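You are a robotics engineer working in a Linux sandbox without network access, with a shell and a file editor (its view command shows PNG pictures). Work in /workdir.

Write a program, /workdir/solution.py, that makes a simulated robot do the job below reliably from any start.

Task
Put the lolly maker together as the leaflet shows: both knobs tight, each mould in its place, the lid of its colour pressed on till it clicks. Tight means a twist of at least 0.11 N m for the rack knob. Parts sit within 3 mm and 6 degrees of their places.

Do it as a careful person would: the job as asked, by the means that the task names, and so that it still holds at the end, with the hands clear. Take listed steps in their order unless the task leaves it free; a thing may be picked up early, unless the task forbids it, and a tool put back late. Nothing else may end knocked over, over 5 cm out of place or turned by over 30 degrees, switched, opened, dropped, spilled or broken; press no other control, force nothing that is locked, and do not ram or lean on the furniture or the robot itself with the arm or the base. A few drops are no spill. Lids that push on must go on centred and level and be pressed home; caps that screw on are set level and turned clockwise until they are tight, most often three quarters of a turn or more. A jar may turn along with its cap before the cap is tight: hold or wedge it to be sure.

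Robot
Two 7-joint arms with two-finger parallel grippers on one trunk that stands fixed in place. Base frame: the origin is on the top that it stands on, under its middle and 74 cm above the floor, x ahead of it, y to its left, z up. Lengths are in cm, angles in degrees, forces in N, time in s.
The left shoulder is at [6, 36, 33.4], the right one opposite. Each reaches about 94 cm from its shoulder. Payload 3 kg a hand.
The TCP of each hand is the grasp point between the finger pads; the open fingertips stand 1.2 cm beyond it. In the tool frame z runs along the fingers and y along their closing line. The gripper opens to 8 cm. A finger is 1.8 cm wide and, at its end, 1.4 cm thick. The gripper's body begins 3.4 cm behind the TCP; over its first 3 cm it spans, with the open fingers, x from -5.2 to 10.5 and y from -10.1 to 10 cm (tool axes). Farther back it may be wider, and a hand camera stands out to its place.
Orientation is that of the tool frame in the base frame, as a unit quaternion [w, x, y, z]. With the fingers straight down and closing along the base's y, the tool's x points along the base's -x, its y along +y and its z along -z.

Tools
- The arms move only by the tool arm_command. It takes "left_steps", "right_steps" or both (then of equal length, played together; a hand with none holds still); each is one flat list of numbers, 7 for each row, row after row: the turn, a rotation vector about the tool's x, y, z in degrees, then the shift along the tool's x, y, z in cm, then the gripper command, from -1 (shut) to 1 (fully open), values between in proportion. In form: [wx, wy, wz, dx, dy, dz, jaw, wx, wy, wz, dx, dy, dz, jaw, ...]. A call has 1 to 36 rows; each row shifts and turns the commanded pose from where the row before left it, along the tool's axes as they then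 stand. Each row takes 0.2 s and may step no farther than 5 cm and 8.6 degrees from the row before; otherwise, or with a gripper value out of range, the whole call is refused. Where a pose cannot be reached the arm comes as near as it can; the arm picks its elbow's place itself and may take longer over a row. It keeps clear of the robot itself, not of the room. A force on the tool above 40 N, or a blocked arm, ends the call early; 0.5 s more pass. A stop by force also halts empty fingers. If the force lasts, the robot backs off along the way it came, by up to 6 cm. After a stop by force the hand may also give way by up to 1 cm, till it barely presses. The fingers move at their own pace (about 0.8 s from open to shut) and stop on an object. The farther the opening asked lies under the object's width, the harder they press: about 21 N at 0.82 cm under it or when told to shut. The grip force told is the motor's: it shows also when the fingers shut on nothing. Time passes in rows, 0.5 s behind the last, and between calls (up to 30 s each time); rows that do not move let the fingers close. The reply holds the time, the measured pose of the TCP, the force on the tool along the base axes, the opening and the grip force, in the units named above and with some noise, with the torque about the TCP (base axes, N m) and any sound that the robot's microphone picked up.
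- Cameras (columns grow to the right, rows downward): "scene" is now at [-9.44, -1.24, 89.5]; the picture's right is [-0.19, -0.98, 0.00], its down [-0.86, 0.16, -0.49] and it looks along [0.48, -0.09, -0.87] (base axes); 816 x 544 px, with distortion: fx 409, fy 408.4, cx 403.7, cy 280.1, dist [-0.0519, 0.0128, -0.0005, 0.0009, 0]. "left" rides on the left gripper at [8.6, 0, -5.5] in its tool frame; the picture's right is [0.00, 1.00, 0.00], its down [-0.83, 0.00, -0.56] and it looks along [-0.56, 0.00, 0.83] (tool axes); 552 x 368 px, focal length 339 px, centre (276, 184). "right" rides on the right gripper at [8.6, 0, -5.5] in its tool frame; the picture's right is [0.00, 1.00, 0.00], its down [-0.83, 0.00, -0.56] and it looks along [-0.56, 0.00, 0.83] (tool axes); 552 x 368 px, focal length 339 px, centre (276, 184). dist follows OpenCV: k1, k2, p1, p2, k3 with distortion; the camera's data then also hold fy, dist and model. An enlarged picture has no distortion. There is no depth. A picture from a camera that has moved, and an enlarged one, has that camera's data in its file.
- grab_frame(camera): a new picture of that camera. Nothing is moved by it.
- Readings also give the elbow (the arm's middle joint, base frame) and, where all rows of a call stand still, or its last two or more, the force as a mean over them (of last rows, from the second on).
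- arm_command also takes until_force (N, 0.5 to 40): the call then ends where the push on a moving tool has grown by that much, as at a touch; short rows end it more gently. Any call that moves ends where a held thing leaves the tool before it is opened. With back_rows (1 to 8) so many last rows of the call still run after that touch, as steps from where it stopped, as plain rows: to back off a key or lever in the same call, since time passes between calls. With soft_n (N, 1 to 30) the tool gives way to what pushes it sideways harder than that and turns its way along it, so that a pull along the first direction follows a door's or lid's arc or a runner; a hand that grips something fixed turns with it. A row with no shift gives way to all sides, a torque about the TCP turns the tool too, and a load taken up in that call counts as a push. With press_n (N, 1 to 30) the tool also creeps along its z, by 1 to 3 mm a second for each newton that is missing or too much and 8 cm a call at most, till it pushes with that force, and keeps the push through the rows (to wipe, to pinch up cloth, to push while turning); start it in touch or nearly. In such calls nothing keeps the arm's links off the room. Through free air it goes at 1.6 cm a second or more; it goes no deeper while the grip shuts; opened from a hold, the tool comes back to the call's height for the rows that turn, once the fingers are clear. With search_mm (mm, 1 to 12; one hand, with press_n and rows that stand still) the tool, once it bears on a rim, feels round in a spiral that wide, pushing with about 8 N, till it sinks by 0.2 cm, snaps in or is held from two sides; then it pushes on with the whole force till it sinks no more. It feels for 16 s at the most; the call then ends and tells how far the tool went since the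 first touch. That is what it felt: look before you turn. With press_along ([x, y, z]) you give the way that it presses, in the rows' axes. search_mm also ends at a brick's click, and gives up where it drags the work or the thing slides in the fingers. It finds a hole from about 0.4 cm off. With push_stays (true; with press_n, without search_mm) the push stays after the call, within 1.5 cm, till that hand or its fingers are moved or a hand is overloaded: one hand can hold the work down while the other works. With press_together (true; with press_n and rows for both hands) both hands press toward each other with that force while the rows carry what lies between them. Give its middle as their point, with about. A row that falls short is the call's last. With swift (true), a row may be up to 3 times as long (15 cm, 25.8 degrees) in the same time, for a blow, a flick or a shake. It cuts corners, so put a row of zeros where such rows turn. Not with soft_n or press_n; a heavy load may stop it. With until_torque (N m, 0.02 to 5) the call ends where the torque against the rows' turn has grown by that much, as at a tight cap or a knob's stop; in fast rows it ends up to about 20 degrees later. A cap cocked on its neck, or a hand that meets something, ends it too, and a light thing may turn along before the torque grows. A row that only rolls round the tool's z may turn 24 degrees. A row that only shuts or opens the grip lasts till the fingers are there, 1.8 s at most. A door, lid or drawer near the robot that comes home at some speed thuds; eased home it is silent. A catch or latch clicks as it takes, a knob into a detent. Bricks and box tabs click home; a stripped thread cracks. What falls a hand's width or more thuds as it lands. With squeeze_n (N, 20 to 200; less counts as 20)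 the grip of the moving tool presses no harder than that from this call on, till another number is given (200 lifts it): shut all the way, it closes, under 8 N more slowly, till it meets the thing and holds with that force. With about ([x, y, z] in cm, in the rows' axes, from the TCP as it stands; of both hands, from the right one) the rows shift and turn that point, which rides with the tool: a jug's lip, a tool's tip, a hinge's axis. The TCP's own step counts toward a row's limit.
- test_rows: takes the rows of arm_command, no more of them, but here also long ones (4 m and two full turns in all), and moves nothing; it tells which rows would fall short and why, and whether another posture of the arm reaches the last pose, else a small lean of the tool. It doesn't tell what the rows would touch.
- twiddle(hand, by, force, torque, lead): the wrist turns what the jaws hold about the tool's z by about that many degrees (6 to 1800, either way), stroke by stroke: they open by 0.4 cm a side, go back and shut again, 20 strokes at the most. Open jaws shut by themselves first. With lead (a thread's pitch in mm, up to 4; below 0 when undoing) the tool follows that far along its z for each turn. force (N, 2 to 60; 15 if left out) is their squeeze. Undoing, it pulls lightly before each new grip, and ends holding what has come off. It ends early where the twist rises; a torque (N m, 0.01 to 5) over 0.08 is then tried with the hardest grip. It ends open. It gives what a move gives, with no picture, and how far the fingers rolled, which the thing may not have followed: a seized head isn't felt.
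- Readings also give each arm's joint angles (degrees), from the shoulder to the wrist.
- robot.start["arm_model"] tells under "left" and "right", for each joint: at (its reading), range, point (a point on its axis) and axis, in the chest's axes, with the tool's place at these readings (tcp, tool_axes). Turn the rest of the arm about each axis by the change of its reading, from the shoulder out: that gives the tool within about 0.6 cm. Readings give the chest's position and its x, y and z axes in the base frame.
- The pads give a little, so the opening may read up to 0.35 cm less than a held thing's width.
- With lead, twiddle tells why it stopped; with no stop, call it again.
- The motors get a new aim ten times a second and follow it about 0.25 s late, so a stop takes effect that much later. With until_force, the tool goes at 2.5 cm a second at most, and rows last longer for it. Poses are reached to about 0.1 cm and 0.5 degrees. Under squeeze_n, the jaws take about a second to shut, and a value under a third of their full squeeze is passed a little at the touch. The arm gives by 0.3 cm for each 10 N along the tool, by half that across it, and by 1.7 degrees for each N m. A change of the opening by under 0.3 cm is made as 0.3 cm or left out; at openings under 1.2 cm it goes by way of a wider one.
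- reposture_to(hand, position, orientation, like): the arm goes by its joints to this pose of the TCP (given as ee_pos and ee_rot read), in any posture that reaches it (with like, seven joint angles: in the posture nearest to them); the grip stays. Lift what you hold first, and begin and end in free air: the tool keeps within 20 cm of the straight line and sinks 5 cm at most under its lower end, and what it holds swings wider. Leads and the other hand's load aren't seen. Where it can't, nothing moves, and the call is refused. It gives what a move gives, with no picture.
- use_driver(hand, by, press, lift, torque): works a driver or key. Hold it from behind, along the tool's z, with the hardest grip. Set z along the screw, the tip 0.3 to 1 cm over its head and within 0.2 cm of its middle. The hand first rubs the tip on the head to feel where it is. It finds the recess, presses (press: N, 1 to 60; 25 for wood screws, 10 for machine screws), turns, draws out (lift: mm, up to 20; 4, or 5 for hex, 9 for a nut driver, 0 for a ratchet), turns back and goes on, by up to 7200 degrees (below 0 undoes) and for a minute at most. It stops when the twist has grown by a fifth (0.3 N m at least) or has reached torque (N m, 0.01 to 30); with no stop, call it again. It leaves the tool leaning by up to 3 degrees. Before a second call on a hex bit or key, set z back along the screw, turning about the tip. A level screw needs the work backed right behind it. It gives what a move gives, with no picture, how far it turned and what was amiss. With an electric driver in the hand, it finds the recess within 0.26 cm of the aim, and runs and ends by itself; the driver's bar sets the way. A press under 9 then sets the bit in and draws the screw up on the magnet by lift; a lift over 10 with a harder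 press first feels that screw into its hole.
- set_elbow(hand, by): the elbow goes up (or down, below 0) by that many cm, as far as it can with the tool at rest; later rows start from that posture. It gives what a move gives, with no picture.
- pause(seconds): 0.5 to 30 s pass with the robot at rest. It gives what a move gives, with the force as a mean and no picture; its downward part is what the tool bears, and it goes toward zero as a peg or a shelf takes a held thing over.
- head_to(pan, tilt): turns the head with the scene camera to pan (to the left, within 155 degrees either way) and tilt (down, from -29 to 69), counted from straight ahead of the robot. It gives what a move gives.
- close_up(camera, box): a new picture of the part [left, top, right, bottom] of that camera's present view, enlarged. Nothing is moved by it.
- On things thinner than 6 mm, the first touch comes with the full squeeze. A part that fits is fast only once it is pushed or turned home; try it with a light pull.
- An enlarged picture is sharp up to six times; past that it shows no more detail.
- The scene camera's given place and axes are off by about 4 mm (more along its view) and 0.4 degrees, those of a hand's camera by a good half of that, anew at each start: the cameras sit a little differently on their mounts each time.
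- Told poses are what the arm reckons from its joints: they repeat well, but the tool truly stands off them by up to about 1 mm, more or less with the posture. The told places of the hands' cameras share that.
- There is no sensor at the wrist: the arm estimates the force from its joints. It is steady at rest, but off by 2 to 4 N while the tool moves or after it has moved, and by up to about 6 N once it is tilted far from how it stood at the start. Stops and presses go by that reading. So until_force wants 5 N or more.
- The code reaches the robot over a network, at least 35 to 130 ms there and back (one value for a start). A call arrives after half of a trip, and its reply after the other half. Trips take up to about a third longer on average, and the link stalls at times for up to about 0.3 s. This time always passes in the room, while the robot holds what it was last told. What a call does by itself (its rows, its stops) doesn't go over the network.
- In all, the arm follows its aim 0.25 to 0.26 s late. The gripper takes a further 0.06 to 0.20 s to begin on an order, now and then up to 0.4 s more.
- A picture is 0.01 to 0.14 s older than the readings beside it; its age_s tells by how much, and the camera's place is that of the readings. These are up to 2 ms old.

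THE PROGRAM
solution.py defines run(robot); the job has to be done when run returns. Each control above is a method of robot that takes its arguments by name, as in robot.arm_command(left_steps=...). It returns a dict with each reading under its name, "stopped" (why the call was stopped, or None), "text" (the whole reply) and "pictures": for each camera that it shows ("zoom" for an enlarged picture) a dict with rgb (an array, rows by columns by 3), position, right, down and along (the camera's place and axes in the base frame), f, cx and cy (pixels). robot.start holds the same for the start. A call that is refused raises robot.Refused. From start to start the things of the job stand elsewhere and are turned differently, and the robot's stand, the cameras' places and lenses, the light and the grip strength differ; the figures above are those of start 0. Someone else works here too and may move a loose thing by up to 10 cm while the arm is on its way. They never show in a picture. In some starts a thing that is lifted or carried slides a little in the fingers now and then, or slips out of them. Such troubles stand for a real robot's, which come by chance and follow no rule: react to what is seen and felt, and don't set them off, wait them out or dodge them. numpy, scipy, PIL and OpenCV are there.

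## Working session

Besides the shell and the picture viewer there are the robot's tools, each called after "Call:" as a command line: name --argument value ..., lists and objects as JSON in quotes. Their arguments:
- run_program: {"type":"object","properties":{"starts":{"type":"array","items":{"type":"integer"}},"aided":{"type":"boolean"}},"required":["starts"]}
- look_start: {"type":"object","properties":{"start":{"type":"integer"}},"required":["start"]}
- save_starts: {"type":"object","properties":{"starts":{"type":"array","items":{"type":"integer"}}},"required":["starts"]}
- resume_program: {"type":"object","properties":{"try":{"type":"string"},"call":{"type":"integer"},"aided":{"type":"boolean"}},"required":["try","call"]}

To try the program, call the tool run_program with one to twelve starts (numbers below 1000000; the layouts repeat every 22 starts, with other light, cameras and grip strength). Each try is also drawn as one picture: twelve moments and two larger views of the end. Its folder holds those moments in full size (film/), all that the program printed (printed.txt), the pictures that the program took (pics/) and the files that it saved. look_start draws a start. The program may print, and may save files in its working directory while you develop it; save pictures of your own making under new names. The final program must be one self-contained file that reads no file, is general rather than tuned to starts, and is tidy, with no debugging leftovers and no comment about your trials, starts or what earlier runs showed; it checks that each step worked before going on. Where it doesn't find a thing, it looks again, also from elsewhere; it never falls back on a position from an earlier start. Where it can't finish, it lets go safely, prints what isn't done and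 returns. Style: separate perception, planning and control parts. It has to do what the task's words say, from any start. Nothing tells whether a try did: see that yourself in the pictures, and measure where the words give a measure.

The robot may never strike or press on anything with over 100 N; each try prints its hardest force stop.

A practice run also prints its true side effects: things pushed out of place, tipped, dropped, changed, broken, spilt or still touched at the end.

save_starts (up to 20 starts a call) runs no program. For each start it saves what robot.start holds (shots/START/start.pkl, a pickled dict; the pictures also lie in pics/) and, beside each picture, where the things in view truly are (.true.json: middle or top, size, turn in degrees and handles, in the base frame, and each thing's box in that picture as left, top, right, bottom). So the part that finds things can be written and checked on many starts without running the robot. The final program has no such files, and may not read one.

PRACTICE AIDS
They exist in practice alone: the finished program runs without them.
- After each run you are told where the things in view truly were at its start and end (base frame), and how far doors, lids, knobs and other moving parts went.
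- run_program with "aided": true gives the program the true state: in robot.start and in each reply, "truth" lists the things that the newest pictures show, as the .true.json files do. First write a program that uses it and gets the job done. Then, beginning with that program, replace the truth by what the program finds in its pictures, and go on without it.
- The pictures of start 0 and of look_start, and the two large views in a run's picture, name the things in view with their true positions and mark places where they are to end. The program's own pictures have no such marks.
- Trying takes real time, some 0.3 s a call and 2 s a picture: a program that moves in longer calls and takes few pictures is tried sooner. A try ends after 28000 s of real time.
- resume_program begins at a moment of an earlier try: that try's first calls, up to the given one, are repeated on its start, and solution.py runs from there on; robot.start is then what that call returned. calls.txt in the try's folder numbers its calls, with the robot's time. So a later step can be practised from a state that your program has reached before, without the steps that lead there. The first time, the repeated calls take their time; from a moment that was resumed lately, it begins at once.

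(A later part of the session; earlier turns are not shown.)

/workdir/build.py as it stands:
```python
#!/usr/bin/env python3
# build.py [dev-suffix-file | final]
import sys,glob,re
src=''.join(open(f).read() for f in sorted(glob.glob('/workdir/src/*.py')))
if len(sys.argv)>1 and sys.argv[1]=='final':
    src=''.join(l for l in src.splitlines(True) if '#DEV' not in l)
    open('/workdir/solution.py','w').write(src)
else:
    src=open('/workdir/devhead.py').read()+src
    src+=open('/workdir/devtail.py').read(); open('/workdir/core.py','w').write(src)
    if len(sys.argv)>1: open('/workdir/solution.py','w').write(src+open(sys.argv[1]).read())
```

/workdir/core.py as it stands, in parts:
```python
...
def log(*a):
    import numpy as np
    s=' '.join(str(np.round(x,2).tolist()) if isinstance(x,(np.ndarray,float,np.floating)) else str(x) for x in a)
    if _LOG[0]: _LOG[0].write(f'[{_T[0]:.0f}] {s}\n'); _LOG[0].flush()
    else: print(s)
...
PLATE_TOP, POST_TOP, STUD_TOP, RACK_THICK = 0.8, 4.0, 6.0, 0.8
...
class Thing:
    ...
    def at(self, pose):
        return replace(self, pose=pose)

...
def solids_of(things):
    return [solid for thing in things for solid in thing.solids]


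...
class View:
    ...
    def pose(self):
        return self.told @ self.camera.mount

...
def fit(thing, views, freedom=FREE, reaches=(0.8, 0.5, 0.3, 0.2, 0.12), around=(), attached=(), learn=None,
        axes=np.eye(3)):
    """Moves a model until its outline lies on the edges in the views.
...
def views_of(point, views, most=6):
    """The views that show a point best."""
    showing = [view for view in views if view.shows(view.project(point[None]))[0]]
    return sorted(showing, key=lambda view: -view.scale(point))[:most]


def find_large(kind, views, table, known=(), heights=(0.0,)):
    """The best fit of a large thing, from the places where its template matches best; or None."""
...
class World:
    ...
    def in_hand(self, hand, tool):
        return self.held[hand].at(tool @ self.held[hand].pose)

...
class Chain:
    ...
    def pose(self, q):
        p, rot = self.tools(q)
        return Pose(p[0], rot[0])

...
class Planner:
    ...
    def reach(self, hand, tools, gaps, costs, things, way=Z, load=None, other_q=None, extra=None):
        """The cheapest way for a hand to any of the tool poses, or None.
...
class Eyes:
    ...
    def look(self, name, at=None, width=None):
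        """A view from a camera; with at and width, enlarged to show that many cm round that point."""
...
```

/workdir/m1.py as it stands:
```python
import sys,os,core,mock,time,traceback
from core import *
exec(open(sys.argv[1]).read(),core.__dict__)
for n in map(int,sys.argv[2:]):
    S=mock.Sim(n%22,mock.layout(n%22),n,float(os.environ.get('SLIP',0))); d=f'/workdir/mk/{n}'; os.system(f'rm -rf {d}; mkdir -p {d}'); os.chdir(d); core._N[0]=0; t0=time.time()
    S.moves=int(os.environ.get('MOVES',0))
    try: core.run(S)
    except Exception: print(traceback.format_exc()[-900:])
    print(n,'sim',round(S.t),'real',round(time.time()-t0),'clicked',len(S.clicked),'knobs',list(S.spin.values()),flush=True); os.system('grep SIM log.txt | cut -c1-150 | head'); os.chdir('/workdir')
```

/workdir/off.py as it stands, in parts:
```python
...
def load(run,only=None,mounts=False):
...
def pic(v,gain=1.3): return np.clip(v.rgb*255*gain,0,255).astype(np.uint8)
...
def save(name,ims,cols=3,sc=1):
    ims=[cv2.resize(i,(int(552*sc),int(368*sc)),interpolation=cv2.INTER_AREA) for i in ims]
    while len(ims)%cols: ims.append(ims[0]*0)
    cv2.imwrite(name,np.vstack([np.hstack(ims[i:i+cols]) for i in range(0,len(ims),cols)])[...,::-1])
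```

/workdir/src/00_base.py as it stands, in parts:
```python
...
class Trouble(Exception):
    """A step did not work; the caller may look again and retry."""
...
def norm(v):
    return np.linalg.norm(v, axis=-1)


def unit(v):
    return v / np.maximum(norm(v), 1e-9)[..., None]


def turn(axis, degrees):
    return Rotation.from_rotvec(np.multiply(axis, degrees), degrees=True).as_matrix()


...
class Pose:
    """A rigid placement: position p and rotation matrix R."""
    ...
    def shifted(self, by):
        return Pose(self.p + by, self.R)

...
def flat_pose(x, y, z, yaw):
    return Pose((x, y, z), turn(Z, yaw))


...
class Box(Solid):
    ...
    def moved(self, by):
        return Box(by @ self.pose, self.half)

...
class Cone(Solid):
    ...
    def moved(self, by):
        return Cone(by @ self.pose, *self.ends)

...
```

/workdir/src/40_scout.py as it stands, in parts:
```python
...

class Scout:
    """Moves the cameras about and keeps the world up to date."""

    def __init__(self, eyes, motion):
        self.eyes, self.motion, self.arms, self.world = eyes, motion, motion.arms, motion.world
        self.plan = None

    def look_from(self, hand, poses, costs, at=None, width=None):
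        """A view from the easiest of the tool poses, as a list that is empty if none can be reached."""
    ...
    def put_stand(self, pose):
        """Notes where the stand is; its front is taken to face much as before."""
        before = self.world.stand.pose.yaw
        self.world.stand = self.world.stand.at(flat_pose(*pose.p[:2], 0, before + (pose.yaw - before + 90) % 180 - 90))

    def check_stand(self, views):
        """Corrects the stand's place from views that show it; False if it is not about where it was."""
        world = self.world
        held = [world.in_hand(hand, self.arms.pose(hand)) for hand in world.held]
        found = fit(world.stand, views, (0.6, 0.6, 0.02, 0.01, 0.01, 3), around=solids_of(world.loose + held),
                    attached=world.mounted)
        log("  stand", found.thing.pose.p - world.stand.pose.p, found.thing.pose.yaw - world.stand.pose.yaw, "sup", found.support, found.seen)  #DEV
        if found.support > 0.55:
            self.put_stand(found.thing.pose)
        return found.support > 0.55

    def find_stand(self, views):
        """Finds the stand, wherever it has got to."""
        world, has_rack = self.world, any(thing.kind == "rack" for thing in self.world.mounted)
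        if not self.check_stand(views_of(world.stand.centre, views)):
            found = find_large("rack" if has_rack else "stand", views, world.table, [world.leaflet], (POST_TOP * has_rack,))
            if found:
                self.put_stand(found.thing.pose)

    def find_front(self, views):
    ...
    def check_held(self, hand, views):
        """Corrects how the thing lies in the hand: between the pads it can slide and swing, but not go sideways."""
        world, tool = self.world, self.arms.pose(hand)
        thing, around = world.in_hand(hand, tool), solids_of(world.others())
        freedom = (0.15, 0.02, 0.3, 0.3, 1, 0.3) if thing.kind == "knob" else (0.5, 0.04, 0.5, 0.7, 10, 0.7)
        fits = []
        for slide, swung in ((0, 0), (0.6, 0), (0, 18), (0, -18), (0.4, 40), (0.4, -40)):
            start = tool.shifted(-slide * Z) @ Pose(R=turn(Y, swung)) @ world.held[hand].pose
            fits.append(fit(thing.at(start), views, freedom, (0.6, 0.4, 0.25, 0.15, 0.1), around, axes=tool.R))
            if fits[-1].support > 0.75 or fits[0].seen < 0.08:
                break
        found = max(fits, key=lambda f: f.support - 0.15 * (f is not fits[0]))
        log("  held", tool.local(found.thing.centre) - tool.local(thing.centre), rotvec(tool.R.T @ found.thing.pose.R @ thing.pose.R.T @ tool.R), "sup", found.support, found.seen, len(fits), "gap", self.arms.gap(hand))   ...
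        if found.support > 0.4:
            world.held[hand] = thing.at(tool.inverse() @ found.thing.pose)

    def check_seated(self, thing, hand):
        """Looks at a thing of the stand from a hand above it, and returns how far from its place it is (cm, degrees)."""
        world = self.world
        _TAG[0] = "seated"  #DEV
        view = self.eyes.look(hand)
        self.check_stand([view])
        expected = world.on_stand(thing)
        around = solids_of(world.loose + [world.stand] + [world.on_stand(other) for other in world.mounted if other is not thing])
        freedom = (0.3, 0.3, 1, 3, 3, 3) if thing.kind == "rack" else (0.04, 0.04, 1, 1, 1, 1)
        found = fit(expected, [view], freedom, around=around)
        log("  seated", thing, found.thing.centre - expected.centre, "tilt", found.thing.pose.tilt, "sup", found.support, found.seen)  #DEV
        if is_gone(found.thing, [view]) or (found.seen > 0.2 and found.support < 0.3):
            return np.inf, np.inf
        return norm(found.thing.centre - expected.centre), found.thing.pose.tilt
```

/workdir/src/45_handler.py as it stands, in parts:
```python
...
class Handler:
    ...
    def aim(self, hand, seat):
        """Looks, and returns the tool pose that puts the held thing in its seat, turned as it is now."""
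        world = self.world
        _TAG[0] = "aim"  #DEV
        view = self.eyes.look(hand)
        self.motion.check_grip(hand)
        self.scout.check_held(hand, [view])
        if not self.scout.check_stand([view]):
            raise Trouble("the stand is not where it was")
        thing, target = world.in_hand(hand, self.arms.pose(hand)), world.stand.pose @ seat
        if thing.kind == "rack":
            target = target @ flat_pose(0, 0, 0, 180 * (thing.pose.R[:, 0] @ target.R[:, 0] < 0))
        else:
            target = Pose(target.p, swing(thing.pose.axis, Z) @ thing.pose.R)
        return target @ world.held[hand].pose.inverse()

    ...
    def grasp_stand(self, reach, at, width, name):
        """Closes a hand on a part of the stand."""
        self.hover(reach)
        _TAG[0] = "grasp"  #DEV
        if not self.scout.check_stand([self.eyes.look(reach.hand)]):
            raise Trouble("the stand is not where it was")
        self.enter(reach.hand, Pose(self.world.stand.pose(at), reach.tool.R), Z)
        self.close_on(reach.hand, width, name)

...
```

```bash
cd /workdir && cat mock.py off.py; grep -n "stand\|held\|TROUBLE" mk/0/log.txt | cut -c1-200 | head -20
```

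```text
"""Kinematic stand-in for the robot with a ray-cast picture, to shake out logic errors (dev only)."""
from core import *
import core,pickle,json,os
class Refused(Exception): pass
RGB={'red':(.6,.08,.07),'yellow':(.7,.58,.08),'green':(.1,.45,.18),'blue':(.1,.22,.6),'wood':(.5,.37,.24),'white':(.8,.8,.8),'grey':(.45,.45,.47)}
def hit(s,o,d):
    o=s.pose.local(o); d=d@s.pose.R+1e-12
    if isinstance(s,Box):
        a,b=(-s.half-o)/d,(s.half-o)/d; lo=np.minimum(a,b); t=lo.max(-1); ok=t<np.maximum(a,b).min(-1)
        return np.where(ok&(t>.5),t,np.inf),np.abs(s.pose.R[2][lo.argmax(-1)])
    z0,r0,z1,r1=s.ends; k=(r1-r0)/(z1-z0); ro=r0+k*(o[2]-z0); rd=k*d[...,2]
    A=d[...,0]**2+d[...,1]**2-rd**2; B=o[0]*d[...,0]+o[1]*d[...,1]-ro*rd; C=o[0]**2+o[1]**2-ro**2
    D=B*B-A*C; t=(-B-np.sqrt(np.maximum(D,0)))/A; z=o[2]+t*d[...,2]
    t=np.where((D>0)&(z>z0)&(z<z1)&(t>.5),t,np.inf); sh=np.full(t.shape,.4)
    for zz,r in ((z0,r0),(z1,r1)):
        u=(zz-o[2])/d[...,2]; m=(norm(o[:2]+u[...,None]*d[...,:2])<r)&(u<t)&(u>.5); t=np.where(m,u,t); sh=np.where(m,1.,sh)
    return t,sh
def points_of(t):
    P=[]
    for s in SOLIDS[t.kind]:
        if isinstance(s,Box): P.append(s.surface(.3))
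        else:
            z0,r0,z1,r1=s.ends; P+=[s.pose(circle(np.interp(z,(z0,z1),(r0,r1)),z,24)) for z in np.linspace(z0,z1,int((z1-z0)/.3)+2)]
    P=np.vstack(P)
    if t.kind=='rack': P=P[np.all([norm(P[:,:2]-h)>BORE for h in SEATS],0)&np.all([norm(P[:,:2]-h)>.5 for h in STUDS],0)]
    return P
class Sim:
    Refused=Refused
    def __init__(s,n,things,seed=0,slips=0.):
        s.start=pickle.load(open(f'shots/{n}/start.pkl','rb')); s.things=things; s.t=0.; s.rng=np.random.default_rng(seed); s.slips=slips
        A=Arms(s); s.ch=A.chains; s.q={h:A.joints(h) for h in HANDS}; s.gap={h:8. for h in HANDS}; s.held={}; s.spin={}; s.warned=set(); s.heard=None; s.clicked=set(); s.calls=0
        s.P={t.kind:points_of(t) for t in things if t.kind in('mould','lid','knob','rack')}; s.stand=[t for t in things if t.kind=='stand'][0]; s.tool={h:s.ch[h].pose(s.q[h]) for h in HANDS}
        s.start.update(s.reply())
    def warn(s,*a):
        if a[:3] not in s.warned: s.warned.add(a[:3]); log('SIM',*a)
    def reply(s,stopped=None,**more):
        r={'t':s.t,'stopped':stopped,'text':''}; s.calls+=1
        for h in HANDS:
            p=s.tool[h]; x,y,z,w=Rotation.from_matrix(p.R).as_quat()
            r.update({h+'_ee_pos':p.p.tolist(),h+'_ee_rot':[w,x,y,z],h+'_joint angles':s.q[h].tolist(),h+'_finger_gap':s.gap[h],h+'_contact_force':[0,0,0],h+'_torque':[0,0,0],h+'_grip_force':21.*(h in s.held)})
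        if s.heard: r['heard'],s.heard=s.heard,None
        return {**r,**more}
    def render(s,eye,f,c,size):
        u,v=np.meshgrid(np.arange(size[0])+.5,np.arange(size[1])+.5); d=np.stack([(u-c[0])/f,(v-c[1])/f,0*u+1],-1)@eye.R.T
        T=np.where(d[...,2]<0,-eye.p[2]/np.minimum(d[...,2],-1e-9),1e5); p=(eye.p+T[...,None]*d)@turn(Z,45)
        im=np.where(((p[...,0]<95)&(p[...,0]>-25)&(p[...,1]>-54)&(p[...,1]<40))[...,None],TABLE_TINT*.42,vec(.25,.22,.3))
        hands=[(b.moved(s.tool[h]),None) for h in HANDS for b in finger_boxes(s.gap[h])+HAND_BODY[:2]]
        for so,t in [(so,t) for t in s.things for so in t.solids[:2 if t.kind=='leaflet' else 9]]+hands:
            q=eye.local(so.corners())
            if q[:,2].max()<1: continue
            uv=c+f*q[:,:2]/np.maximum(q[:,2:],.3); lo=np.clip(uv.min(0)-2,0,size).astype(int); hi=np.clip(uv.max(0)+2,0,size).astype(int)
            if (hi<=lo).any(): continue
            w=np.s_[lo[1]:hi[1],lo[0]:hi[0]]; tt,sh=hit(so,eye.p,d[w]); m=tt<T[w]
            if not m.any(): continue
            col=np.tile(vec(*RGB[t.colour]) if t else vec(.1,.1,.1),(m.sum(),1))
            if t:
                L=t.pose.local(eye.p+tt[m][:,None]*d[w][m]); dl=d[w][m]@t.pose.R
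                if t.kind=='tray': col[(np.abs(L[:,:2])<TRAY_HALF-TRAY_RIM).all(1)]=RGB['grey']
                if t.kind=='stand': col[(L[:,1]<-5.79)&(abs(L[:,0])<5)]=RGB['blue']
                if t.kind=='leaflet':
                    F=LEAFLET_FACE.local(L); col[:]=.75
                    for (x,y),k in zip(SEATS,s.plan): col[(norm(F[:,:2]-(13+x*.6,4.5+y*.6))<1)&(abs(F[:,2])<.05)]=RGB[k]
                thru=np.zeros(len(L),bool)
                if t.kind=='stand': thru=norm(np.maximum(abs(L[:,:2])-(10.7,4),0))>1.81
                if t.kind=='rack':
                    E=L+dl*((np.where(dl[:,2]<0,0,RACK_THICK)-L[:,2])/dl[:,2])[:,None]
                    thru=np.any([(norm(L[:,:2]-h)<BORE)&(norm(E[:,:2]-h)<BORE) for h in SEATS],0)
                m[m]=~thru; col=col[~thru]
            T[w][m]=tt[m]; im[w][m]=col*(.75+.25*sh[m])[:,None]
        im=cv2.GaussianBlur(im,(0,0),.7)+s.rng.normal(0,.004,im.shape)
        return {'rgb':np.clip(im*255,0,255).astype(np.uint8),'position':eye.p,'right':eye.R[:,0],'down':eye.R[:,1],'along':eye.R[:,2],'f':f,'cx':c[0],'cy':c[1]}
    plan='red yellow green green red yellow'.split()
    def lens(s,n):
        L=s.start['pictures'][n]; return (s.tool[n]@CAMERA_IN_TOOL if n in HANDS else told_pose(L)),L['f'],vec(L['cx'],L['cy']),L['rgb'].shape[1::-1]
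    def grab_frame(s,camera): return {'pictures':{camera:s.render(*s.lens(camera))}}
    def close_up(s,camera,box):
        e,f,c,size=s.lens(camera); k=size[0]/(box[2]-box[0]); return {'pictures':{'zoom':s.render(e,f*k,(c-box[:2])*k,size)}}
    def inside(s,t,P):
        d=distance_to(t.solids,P); L=t.pose.local(P)
        if t.kind=='rack': d=np.max([d,*(BORE+.1-norm(L[:,:2]-h) for h in SEATS)],0)
        if t.kind=='mould': d=np.where(L[:,2]>.2,np.maximum(d,1.75-norm(L[:,:2])-.1*(L[:,2]<6)),d)
        if t.kind=='holders': d=np.max([d,*(1.75-norm(L[:,:2]-(x,y)) for x in(-3.75,3.75) for y in(0,7.5))],0)
        return d.min()
    def touch(s,h):
        """deepest overlap of the hand or its load with anything"""
        tool=s.tool[h]; own=s.held.get(h,(None,))[0]; out=[(9,None,None)]
        H=tool(np.vstack([b.surface(.7) for b in finger_boxes(s.gap[h])+HAND_BODY])); out.append((H[:,2].min(),'hand','table'))
        fixed=own is not None and s.is_fixed(own); P=own.pose(s.P[own.kind]) if own and not fixed else None
        if P is not None: out.append((P[:,2].min(),own,'table'))
        for t in s.things:
            if t is own or norm(t.centre-tool.p)>45: continue
            out.append((s.inside(t,H),'hand',t))
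            if P is not None:
                d=s.inside(t,P)
                if t.kind=='stand' and own.kind=='knob': d=max(d,0) if s.stud(own) is None else own.pose.p[2]-5.35
                out.append((d,own,t))
        o=other_hand(h); out.append((distance_to([b.moved(s.tool[o]) for b in finger_boxes(s.gap[o])+HAND_BODY],H).min(),'hand','other hand'))
        return min(out,key=lambda e:e[0])
    def stud(s,t):
        L=s.stand.pose.local(t.centre); return next((k for k in STUDS if norm(L[:2]-k)<.25),None)
    def is_fixed(s,t): return t in s.spin or t in s.clicked or (t.kind=='rack' and any(k.kind=='knob' for k in s.spin))
    def place(s,h,q,pose=None):
        before=s.tool[h]; s.q[h]=q; s.tool[h]=pose or s.ch[h].pose(q)
        if h in s.held:
            t,rel=s.held[h]
            if t in s.spin: s.screw(t,rotvec(before.R.T@s.tool[h].R)[2])
            elif not s.is_fixed(t):
                t.pose=s.tool[h]@rel
                if t.centre[2]>9 and s.rng.random()<s.slips: log('SIM slip',t); del s.held[h]; s.gap[h]=0.; s.fall(t); return 'the held thing left the tool'
    def screw(s,t,by):
        s.spin[t]=min(s.spin[t]+by,2000); t.pose.p[2]=5.35-.55*s.spin[t]/2000
    def fall(s,t):
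        L=s.stand.pose.inverse()@t.pose
        if t.kind=='knob' and s.stud(t) and L.p[2]<7: s.spin[t]=0; t.pose=s.stand.pose@Pose((*s.stud(t),5.35)); return
        for k,z,at in [('mould',PLATE_TOP,h) for h in SEATS]+[('lid',7.4,h) for h in SEATS]+[('rack',POST_TOP,(0,0))]:
            if t.kind==k and norm(L.p[:2]-at)<.35 and L.p[2]<z+2.5 and L.tilt<8: t.pose=s.stand.pose@flat_pose(*at,z,np.round(L.yaw/180)*180 if k=='rack' else L.yaw); return
        P=t.pose(s.P[t.kind]); others=[o for o in s.things if o is not t]
        if min(P[:,2].min(),*(s.inside(o,P) for o in others))<.5 and (t.pose.tilt<10 or t.kind=='lid'): return
        log('SIM falls',t,t.centre)
        for k in range(300):
            ax=direction(s.rng.uniform(0,360),{'mould':86,'lid':115}.get(t.kind,0)); t.pose=axis_pose(t.centre+s.rng.normal(0,.5,3),ax); t.pose.p[2]-=t.pose(s.P[t.kind])[:,2].min()
            for z in (0,.8):
                t.pose.p[2]+=z
                if min(s.inside(o,t.pose(s.P[t.kind])) for o in others)>-.02 and norm(s.stand.pose.local(t.centre)/(1.6,1,9))>11: return
    def jaw(s,h,j):
        g=(j+1)*4; tool=s.tool[h]
        if h in s.held:
            if g>s.gap[h]+.2:
                t=s.held.pop(h)[0]; s.gap[h]=g
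                if not s.is_fixed(t) and not any(t is e[0] for e in s.held.values()): s.fall(t)
            return
        for t in s.things:
            if t.kind in s.P and g<s.gap[h]:
                L=tool.local(t.pose(s.P[t.kind])); L=L[(abs(L[:,0])<.9)&(L[:,2]>-.6)&(L[:,2]<1.2)&(abs(L[:,1])<s.gap[h]/2)]
                if len(L) and np.ptp(L[:,1])>g:
                    off=(L[:,1].max()+L[:,1].min())/2
                    if abs(off)>.3: s.warn('off-centre grip',t,s.calls,off)
                    if not s.is_fixed(t): t.pose=t.pose.shifted(-off*tool.R[:,1])
                    s.gap[h]=np.ptp(L[:,1]); s.held[h]=(t,tool.inverse()@t.pose); return
        s.gap[h]=g
    def rows(s,h,steps,swift=False):
        R=np.reshape(steps,(-1,7))
        if len(R)>36 or (norm(R[:,3:6])>5).any() or ((norm(R[:,:3])>8.6)&((norm(R[:,:2])>1e-6)|(abs(R[:,2])>24)|(norm(R[:,3:6])>0.3))).any() or (abs(R[:,6])>1).any(): raise Refused('bad rows')
        return R
    def arm_command(s,left_steps=None,right_steps=None,until_force=None,until_torque=None,press_n=None,**o):
        for h,steps in (('left',left_steps),('right',right_steps)):
            if steps is None: continue
            for r in s.rows(h,steps):
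                s.t+=.2; n=int(norm(r[3:6])/(.1 if until_force else 1.))+1; p0=s.tool[h]; d0=s.touch(h)[0] if np.any(r[:6]) else 0
                for k in range(1,n+1) if np.any(r[:6]) else ():
                    g=p0@Pose(r[3:6]*k/n,turn(r[:3],k/n)); q,ok=s.ch[h].solve(g.p[None],g.R[None],s.q[h][None],14,.03)
                    if not ok[0]: s.warn('falls short',h,s.calls); return s.reply('the arm fell short')
                    why=s.place(h,q[0],g)
                    if why: return s.reply(why)
                    d,a,b=s.touch(h); own=s.held.get(h,(None,))[0]
                    if until_torque and s.spin.get(own,0)>=2000: return s.reply('the twist at the wrist rose to the torque asked for')
                    if until_force and d<-.02 and d<d0-.01:
                        if own and own.kind=='lid' and getattr(b,'kind',0)=='mould' and norm(b.pose.local(own.pose.p)[:2])<.3: s.clicked.add(own); s.heard='snap'
                        return s.reply('the force on the tool rose')
                    if d<-.15: s.warn('collision',a,b,d,s.tool[h].p)
                s.jaw(h,r[6])
        s.t+=.5
        return s.reply()
    def test_rows(s,**k): return {}
    def pause(s,seconds): s.t+=seconds; return s.reply()
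    def reposture_to(s,hand,position,orientation,like):
        q0=s.q[hand]; n=int(np.abs(like-q0).max()/4)+1; s.t+=1+n*.12
        for q in np.linspace(q0,like,n+1)[1:]:
            why=s.place(hand,q)
            if why: return s.reply(why)
            d,a,b=s.touch(hand)
            if d<-.1: s.warn('collision in transit',a,b,d,s.tool[hand].p)
        return s.reply()
    def twiddle(s,hand,by,force=15,torque=None,lead=0):
        s.jaw(hand,-1); t=s.held.get(hand,(None,))[0]; s.t+=by/15; why=None
        if t in s.spin:
            s.screw(t,by); why='the twist at the wrist rose to the torque asked for' if s.spin[t]>=2000 else None
        s.jaw(hand,(s.gap[hand]+.8)/4-1); return s.reply(why,**{'fingers rolled':by})
def layout(n):
    if os.path.exists(f'lay/{n}.pkl'): return [Thing(k,c,Pose(p,R)) for k,c,p,R in pickle.load(open(f'lay/{n}.pkl','rb'))]
from core import *
import pickle,glob,time
np.set_printoptions(linewidth=200,suppress=True,precision=2)
def load(run,only=None,mounts=False):
    import os
    cams={'scene':Camera('scene',.6),'left':Camera('left',.25),'right':Camera('right',.25)}; V=[]
    for n,f in enumerate(sorted(glob.glob(run+'/k/*.pkl'))):
        if only is not None and n not in only: continue
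        p=pickle.load(open(f,'rb')); p['rgb']=cv2.imdecode(p['png'],1); c=cams[p['cam']]
        if mounts: c.mount=Pose(*p['mount']); c.tint=p['tint']; c.slack=.05 if norm(c.mount.p)>0 else c.slack
        v=View(p,c); m=p['mask']; v.mask_robot([Box(Pose(a,b),h) for a,b,h in m[0]] if isinstance(m[0],list) else [] if m[0] is None else hand_boxes(v.told@CAMERA_IN_TOOL.inverse(),m[0],False),*m[1:]); v.tag,v.n,v.t=p['tag'],n,p['t']; V.append(v)
    return (pickle.load(open(run+'/truth.pkl','rb')) if os.path.exists(run+'/truth.pkl') else None),V,cams
def pic(v,gain=1.3): return np.clip(v.rgb*255*gain,0,255).astype(np.uint8)
def draw(view,things,gain=1.3):
    im=np.clip(view.rgb*255*gain,0,255).astype(np.uint8).copy()
    for t in things:
        P,n=outline(t,view)
        for u,v in view.project(P):
            if 0<=u<im.shape[1]-1 and 0<=v<im.shape[0]-1: im[int(round(v)),int(round(u))]=(255,255,255) if t.kind not in('stand','leaflet') else (255,0,255)
    return im
def classes(v):
    m=v.maps; c=lambda k,col:m[k][...,None]*np.array(col)
    im=c('red',(255,0,0))+c('yellow',(255,255,0))+c('green',(0,255,0))+c('blue',(0,80,255))+c('wood',(120,70,30))+c('table',(30,70,60))+c('white',(200,200,200))+c('slate',(90,0,110))
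    return (np.clip(im,0,255)*v.open[...,None]).astype(np.uint8)
def save(name,ims,cols=3,sc=1):
    ims=[cv2.resize(i,(int(552*sc),int(368*sc)),interpolation=cv2.INTER_AREA) for i in ims]
    while len(ims)%cols: ims.append(ims[0]*0)
    cv2.imwrite(name,np.vstack([np.hstack(ims[i:i+cols]) for i in range(0,len(ims),cols)])[...,::-1])
7:[25]   large stand [46.6, 0.29, 0.0] 39.0 0.7599999904632568 -> [46.4, 0.32, 0.0] 40.07 0.97 0.85
8:[25] leaflet [32.45, 18.56, 0.0] 53.49 0.99 stand [46.4, 0.32, 0.0] 40.07 0.97
13:[179]   stand [-0.04, -0.04, 0.0] 0.04 sup 0.95 0.93
42:[198]   held [-0.02, 0.0, -0.01] [0.06, 0.12, -0.06] sup 0.87 0.27 1 gap 2.36
45:[203]   held [0.0, 0.0, 0.0] [0.0, 0.01, -0.01] sup 0.87 0.27 1 gap 2.36
46:[203]   stand [0.0, 0.0, 0.0] 0.0 sup 0.0 0.0
47:[203] TROUBLE the stand is not where it was
48:[225]   stand [0.03, 0.03, 0.0] -0.03 sup 0.97 0.93
71:[234]   held [-0.0, 0.0, -0.0] [-0.0, 0.0, -0.0] sup 0.88 0.27 1 gap 2.36
72:[234]   stand [0.0, 0.0, 0.0] 0.0 sup 0.0 0.0
73:[234] TROUBLE the stand is not where it was
74:[257]   stand [-0.0, -0.0, 0.0] -0.0 sup 0.97 0.93
97:[265]   held [-0.0, 0.0, 0.0] [0.0, -0.0, -0.0] sup 0.87 0.27 1 gap 2.36
98:[265]   stand [0.0, 0.0, 0.0] 0.0 sup 0.0 0.0
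99:[265] TROUBLE the stand is not where it was
100:[288]   stand [-0.0, 0.0, 0.0] -0.0 sup 0.97 0.93
123:[296]   held [0.0, 0.0, 0.0] [-0.01, 0.0, 0.0] sup 0.87 0.27 1 gap 2.36
124:[296]   stand [0.0, 0.0, 0.0] 0.0 sup 0.0 0.0
125:[296] TROUBLE the stand is not where it was
126:[319]   stand [0.0, -0.0, 0.0] 0.0 sup 0.97 0.93
```

```bash
cd /workdir && mkdir -p v && cat > _e.py <<'E'
from off import *
T,V,c=load('mk/0',mounts=True,only=set(range(20,45)))
print([(v.n,v.tag) for v in V])
vs=[v for v in V if v.tag in('aim','held','confirm')][:3]
save('v/a.png',[pic(v) for v in vs],3,.7)
E
python _e.py; sed -n 38,47p mk/0/log.txt | cut -c1-220
```

```text
[(20, 'survey'), (21, 'survey'), (22, 'survey'), (23, 'survey'), (24, 'survey'), (25, 'survey'), (26, 'survey'), (27, 'survey'), (28, 'survey'), (29, 'survey'), (30, 'survey'), (31, 'confirm'), (32, 'held'), (33, 'aim'), (34, 'survey'), (35, 'survey'), (36, 'survey'), (37, 'survey'), (38, 'aim'), (39, 'survey'), (40, 'survey'), (41, 'survey'), (42, 'survey'), (43, 'aim'), (44, 'survey')]
[190]   confirm rack [22.3, -17.3, 1.8] shift 0.01 sup 0.99 0.74 share 0.4
[190]      joint [22.3, -17.3, 1.8] tilt 0.0 sup 1.0
[194]   advance left short [-0.0, 0.0, 0.0] force [0.0, 0.0, 0.0]
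[195]   closed left gap 2.36 for 2.68 force [0.0, 0.0, 0.0]
[198]   held [-0.02, 0.0, -0.01] [0.06, 0.12, -0.06] sup 0.87 0.27 1 gap 2.36
[198] STEP the rack
[198] place left [50.45, -0.05, 4.89] tilt 0.14 4.18 cost 1.13 [8.76, 22.91, 30.44, 122.15, -18.25, 39.14, 1.47]
[203]   held [0.0, 0.0, 0.0] [0.0, 0.01, -0.01] sup 0.87 0.27 1 gap 2.36
[203]   stand [0.0, 0.0, 0.0] 0.0 sup 0.0 0.0
[203] TROUBLE the stand is not where it was
```

View /workdir/v/a.png

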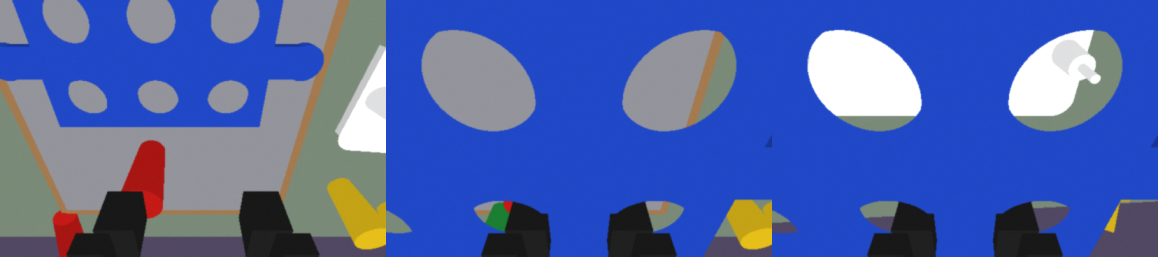

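```bash
cd /workdir && python - <<'E'
import re
p='src/40_scout.py'; s=open(p).read()
old=s[s.index('    def check_stand(self, views):'):s.index('    def find_stand(self, views):')]
new='''    def fit_stand(self, views):
        world = self.world
        held = [world.in_hand(hand, self.arms.pose(hand)) for hand in world.held]
        found = fit(world.stand, views, (0.6, 0.6, 0.02, 0.01, 0.01, 3), around=solids_of(world.loose + held),
                    attached=world.mounted)
        log("  stand", found.thing.pose.p - world.stand.pose.p, found.thing.pose.yaw - world.stand.pose.yaw, "sup", found.support, found.seen)  #DEV
        return found

    def check_stand(self, view):
        """Corrects the stand's place from a hand's view; if that is blocked, the scene camera tells if it has moved."""
        stand, found = self.world.stand, self.fit_stand([view])
        if found.seen > 0.1 and found.support > 0.5:
            self.put_stand(found.thing.pose)
            return
        found = self.fit_stand([self.eyes.look("scene", stand.centre, 40)])
        if found.seen > 0.1 and (found.support < 0.45 or norm(found.thing.centre - stand.centre) > 0.45):
            raise Trouble("the stand is not where it was")

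'''
s=s.replace(old,new)
s=s.replace('''        if not self.check_stand(views_of(world.stand.centre, views)):
            found = find_large("rack" if has_rack else "stand", views, world.table, [world.leaflet], (POST_TOP * has_rack,))
            if found:
                self.put_stand(found.thing.pose)
''','''        found = self.fit_stand(views_of(world.stand.centre, views))
        if found.support < 0.55:
            found = find_large("rack" if has_rack else "stand", views, world.table, [world.leaflet], (POST_TOP * has_rack,))
        if found:
            self.put_stand(found.thing.pose)
''')
s=s.replace('''        self.check_stand([view])
        expected''','''        self.check_stand(view)
        expected''')
open(p,'w').write(s)
p='src/45_handler.py'; s=open(p).read()
s=s.replace('''        if not self.scout.check_stand([view]):
            raise Trouble("the stand is not where it was")
''','''        self.scout.check_stand(view)
''')
s=s.replace('''        if not self.scout.check_stand([self.eyes.look(reach.hand)]):
            raise Trouble("the stand is not where it was")
''','''        self.scout.check_stand(self.eyes.look(reach.hand))
''')
open(p,'w').write(s)
E
./build.py d0.py && (timeout 560 python m1.py d0.py 0 > o1.txt 2>&1 & timeout 560 python m1.py d0.py 3 > o2.txt 2>&1; wait); cut -c1-200 o1.txt o2.txt | head -50
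```

```text
Trouble with the yellow lid at the back middle: the lid meets something over its place.
The lolly maker is put together.
0 sim 1302 real 182 clicked 0 knobs [2000, 2000]
[864] SIM collision red lid holders -1.68 [70.57, 22.31, 8.88]
[913] SIM collision yellow lid holders -1.66 [75.72, 27.81, 8.88]
[1052] SIM collision green lid holders -1.66 [70.22, 32.91, 8.89]
[1181] SIM collision red lid holders -1.68 [65.06, 27.3, 8.88]
The lolly maker is put together.
3 sim 1344 real 188 clicked 0 knobs [2000, 2000]
[877] SIM collision red lid holders -1.7 [66.19, 27.4, 8.88]
[1012] SIM collision green lid holders -1.65 [71.78, 32.4, 8.88]
```

```bash
cd /workdir && awk '/STEP the red mould at the back/{f=1} f' mk/0/log.txt | head -32 | cut -c1-190; echo; awk '/STEP the yellow lid at the back/{f=1} f' mk/0/log.txt | head -42 | cut -c1-170
```

```text
[658] STEP the red mould at the back left
[658] pick red mould [28.11, -24.9, 4.1] tilt 0.0 left place 0 3.35 5.35 cost 4.21 [34.82, 38.74, 39.47, 103.44, -31.6, 49.37, -61.25]
[665]   confirm red mould [28.11, -24.9, 4.1] shift 0.0 sup 1.0 1.0 share 0.93
[665]      joint [28.11, -24.89, 4.11] tilt 0.0 sup 1.0
[669]   advance left short [-0.0, 0.0, 0.0] force [0.0, 0.0, 0.0]
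[670]   closed left gap 3.42 for 3.35 force [0.0, 0.0, 0.0]
[672]   held [-0.01, -0.0, 0.03] [-0.02, 0.0, -0.01] sup 1.0 0.5 1 gap 3.42
[672] STEP the red mould at the back left
[672] place left [40.36, -0.96, 6.28] tilt 0.02 4.75 cost 1.35 [-25.92, 19.47, 72.58, 134.61, -27.87, 42.86, -103.12]
[678]   held [-0.0, -0.0, 0.0] [-0.0, 0.02, -0.0] sup 1.0 0.5 1 gap 3.42
[678]   stand [-0.02, -0.02, 0.0] 0.01 sup 0.94 0.37
[682]   advance left short [0.0, 0.0, 0.0] force [0.0, 0.0, 0.0]
[682]   held [-0.0, -0.0, 0.0] [0.0, -0.0, -0.0] sup 1.0 0.5 1 gap 3.42
[682]   stand [-0.0, -0.0, -0.0] 0.01 sup 0.9 0.32
[685]   advance left short [-0.0, -0.0, 0.0] force [0.0, 0.0, 0.0]
[686]     arm_command STOP the force on the tool rose 
[686]   lowered [0.0, 0.0, -0.1] force [0.0, 0.0, 0.0]
[689]   stand [0.01, 0.0, -0.0] 0.0 sup 0.84 0.39
[689]   seated red mould [0.01, 0.0, 0.05] tilt 0.15 sup 1.0 0.52
[689] STEP the yellow mould at the back middle
[689] pick yellow mould [55.4, -11.6, 3.3] tilt 0.0 right place 0 3.35 5.35 cost 3.35 [25.7, 17.62, 0.57, 127.19, -0.3, 35.19, -18.39]
[698]   confirm yellow mould [55.4, -11.6, 3.3] shift 0.01 sup 1.0 1.0 share 0.95
[698]      joint [55.4, -11.61, 3.31] tilt 0.0 sup 1.0
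[702]   advance right short [0.0, 0.0, 0.0] force [0.0, 0.0, 0.0]
[703]   closed right gap 3.42 for 3.35 force [0.0, 0.0, 0.0]
[705]   held [-0.0, -0.0, 0.01] [-0.02, 0.13, -0.01] sup 1.0 0.5 1 gap 3.42
[705] STEP the yellow mould at the back middle
[705] place right [44.62, 2.61, 6.26] tilt 0.13 4.75 cost 1.25 [1.07, 16.03, 44.23, 127.13, -16.53, 42.32, -28.5]
[709]   held [-0.0, -0.0, -0.0] [0.02, 0.07, -0.01] sup 1.0 0.5 1 gap 3.42
[709]   stand [0.01, -0.0, 0.0] -0.03 sup 0.96 0.47
[713]   advance right short [0.0, 0.0, -0.0] force [0.0, 0.0, 0.0]
[713]   held [0.0, -0.0, -0.0] [-0.01, -0.02, -0.01] sup 1.0 0.5 1 gap 3.42

[905] STEP the yellow lid at the back middle
[905] pick yellow lid [75.7, 27.79, 5.5] tilt 0.0 left place 0 1.45 3.65 cost 4.1 [-18.3, 44.6, 31.16, 88.87, -26.65, 54.08, -153.33]
[909]   confirm yellow lid [75.7, 27.79, 5.5] shift 0.01 sup 0.99 0.85 share 0.93
[909]      joint [75.72, 27.81, 5.53] tilt 0.0 sup 1.0
[912]   advance left short [0.0, 0.0, 0.0] force [0.0, 0.0, 0.0]
[913]   closed left gap 1.45 for 1.45 force [0.0, 0.0, 0.0]
[913] SIM collision yellow lid holders -1.66 [75.72, 27.81, 8.88]
[915]   held [-0.24, 0.0, -0.34] [0.06, -15.72, 0.01] sup 0.66 0.4 6 gap 1.45
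[915] STEP the yellow lid at the back middle
[915] place left [44.45, 3.02, 9.18] tilt 15.72 2.85 cost 3.39 [-47.71, 27.25, 82.21, 142.24, -44.02, 26.49, -175.95]
[921]   held [0.22, -0.0, -0.28] [0.09, -0.15, 0.03] sup 0.74 0.39 6 gap 1.45
[921]   stand [0.01, 0.0, 0.0] -0.03 sup 0.93 0.53
[924]     arm_command STOP the force on the tool rose 
[924]   advance left short [0.0, 0.0, -1.08] force [0.0, 0.0, 0.0]
[924] TROUBLE the lid meets something over its place
[957]   stand [0.0, -0.01, 0.0] -0.02 sup 0.92 0.49
[957]   large holders [70.6, 22.29, 0.0] 48.0 0.4399999976158142 -> [70.62, 22.31, -0.01] 46.9 0.92 0.68
[957]   large holders [70.6, 22.29, 0.0] -132.0 0.33000001311302185 -> [70.6, 22.3, -0.01] -133.1 0.66 0.69
[957]   large tray [27.1, -21.71, 0.0] 45.0 0.28999999165534973 -> [27.1, -21.71, 0.0] 45.0 0.0 0.0
[957]   stock holders [70.57, 22.33, -0.0] tilt 0.0 head 46.93
[957]   stock tray [70.57, 22.33, -0.0] tilt 0.0 head 46.93
[957]   stock tray [27.1, -21.99, -0.0] tilt 0.0 head 45.02
[957]   stock red lid [65.1, 27.3, 5.52] tilt 0.0 head -146.28
[957]   stock yellow lid [71.3, 1.1, 2.31] tilt 115.15 head 125.05
[957]   stock green lid [70.2, 32.9, 5.51] tilt 0.0 head -143.82
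[957]   stock green lid [77.0, 33.0, 3.11] tilt 115.12 head -174.99
[957] STEP the yellow lid at the back middle
[957] set down left [38.1, 12.29, 6.31]
[969]     arm_command STOP the force on the tool rose 
[969]   advance left short [-0.0, 0.0, -0.59] force [0.0, 0.0, 0.0]
[999]   stand [-0.02, 0.02, 0.0] 0.02 sup 0.93 0.39
[999]   large holders [70.6, 22.29, 0.0] 48.0 0.46000000834465027 -> [70.61, 22.33, -0.01] 46.9 0.88 0.77
[999]   large holders [70.6, 22.29, 0.0] -132.0 0.33000001311302185 -> [70.59, 22.33, -0.01] -133.09 0.7 0.63
[999]   stock holders [70.57, 22.33, -0.0] tilt 0.0 head 46.93
[999]   stock tray [70.57, 22.33, -0.0] tilt 0.0 head 46.93
[999]   stock tray [27.1, -21.99, -0.0] tilt 0.0 head 45.02
[999]   stock yellow lid [71.3, 1.1, 2.31] tilt 115.15 head 125.05
[999]   stock green lid [70.2, 32.9, 5.51] tilt 0.0 head -143.82
[999]   stock green lid [77.0, 33.0, 3.11] tilt 115.12 head -174.99
[999]   stock red lid [64.96, 27.14, 5.61] tilt 0.0 head -141.51
[999]   stock yellow lid [38.11, 12.27, 4.04] tilt 0.0 head 12.52
[999] STEP the yellow lid at the back middle
```

```bash
cd /workdir && sed -i 's/for x in(-3.75,3.75) for y in(0,7.5)/for x in(-7.5,0,7.5) for y in(0,7.5)/' mock.py && python - <<'E'
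s=open('/workdir/mock.py').read()
s=s.replace("""            if steps is None: continue
""","""            if steps is None: continue
            own=s.held.get(h,(None,))[0]
            if press_n and press_n>15 and own and own.kind=='lid' and own.pose.p[2]<7.7 and own not in s.clicked: s.clicked.add(own); s.heard='snap'
""")
open('/workdir/mock.py','w').write(s)
E
cat > _e.py <<'E'
from off import *
import glob,pickle
ns=[n for n,f in enumerate(sorted(glob.glob('mk/0/k/*.pkl'))) if 860<pickle.load(open(f,'rb'))['t']<925]
T,V,c=load('mk/0',mounts=True,only=set(ns))
print([(v.n,v.tag,round(v.t)) for v in V])
vs=[v for v in V if v.tag in('aim','held')]
save('v/a.png',[pic(v) for v in (vs[0],vs[2],vs[-2])],3,.7)
E
python _e.py; ls runs | tail -30 | tr '\n' ' '
```

```text
[(85, 'held', 866), (86, 'aim', 874), (87, 'aim', 879), (88, 'seated', 891), (89, 'grasp', 893), (90, 'seated', 905), (91, 'confirm', 909), (92, 'held', 915), (93, 'aim', 921)]
008_start17 008_start3 008_start9 009_start0 010_start13 011_start0 012_start0 013_start0 014_start0 015_start0 016_start0 017_start0 018_start0 019_start22 019_start25 019_start26 019_start30 019_start35 019_start36 020_start0 020_start1 020_start2 020_start3 020_start4 020_start5 021_start0 021_start13 021_start3 021_start4 021_start8 
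```

View /workdir/v/a.png

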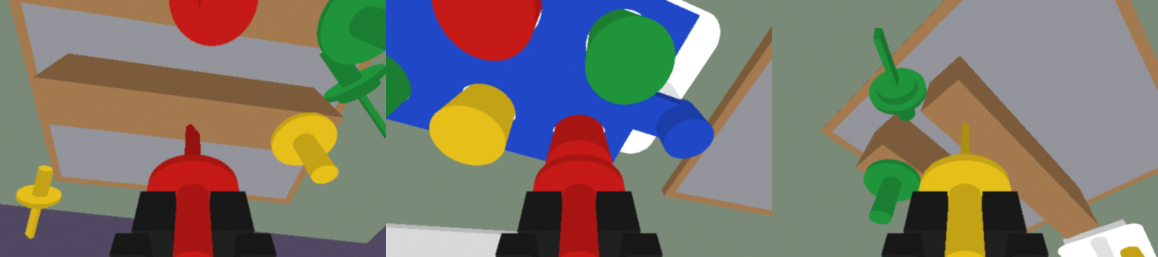

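```bash
cd /workdir && python - <<'E'
p='src/40_scout.py'; s=open(p).read()
old=s[s.index('        freedom = (0.15, 0.02, 0.3, 0.3, 1, 0.3)'):s.index('        log("  held"')]
new='''        hinge = tool.R[:, 1]
        across = unit(np.cross(hinge, thing.pose.axis + 0.01 * tool.axis))
        axes = np.column_stack([across, hinge, np.cross(across, hinge)])
        fits = []
        for slide, swung, roll in ((0, 0, 0), (0, 0, 90), (0.6, 0, 45), (0, 18, 0), (0, -18, 0), (0.4, 40, 0), (0.4, -40, 0)):
            start = tool.shifted(-slide * Z) @ Pose(R=turn(Y, swung)) @ world.held[hand].pose
            start = start @ flat_pose(0, 0, 0, roll * (thing.kind == "lid"))
            fits.append((fit(thing.at(start), views, PLAY[thing.kind], (0.6, 0.4, 0.25, 0.15, 0.1), around, axes=axes), swung))
            if fits[-1][0].support > 0.75 or fits[0][0].seen < 0.08:
                break
        found, _ = max(fits, key=lambda entry: entry[0].support - 0.15 * bool(entry[1]))
'''
s=s.replace(old,new)
s=s.replace('''class Scout:''','''# How a held thing may lie off its grip: cm along, degrees about (across it, the closing line, its axis).
PLAY = {"rack": (0.3, 0.04, 0.5, 0.7, 6, 0.7), "knob": (0.15, 0.02, 0.3, 0.3, 1, 0.3),
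        "mould": (0.3, 0.04, 0.5, 0.7, 5, 0.7), "lid": (0.3, 0.04, 0.5, 0.7, 5, 40)}


class Scout:''')
open(p,'w').write(s)
E
./build.py d0.py && timeout 500 python m1.py d0.py 0 2>&1 | cut -c1-200; (python m1.py d0.py 1 2 4 5 6 7 8 9 10 11 > o1.txt 2>&1 &) ; (python m1.py d0.py 12 13 14 15 16 17 18 19 20 21 > o2.txt 2>&1 &)
```

```text
The lolly maker is put together.
0 sim 1111 real 126 clicked 6 knobs [2000, 2000]
```

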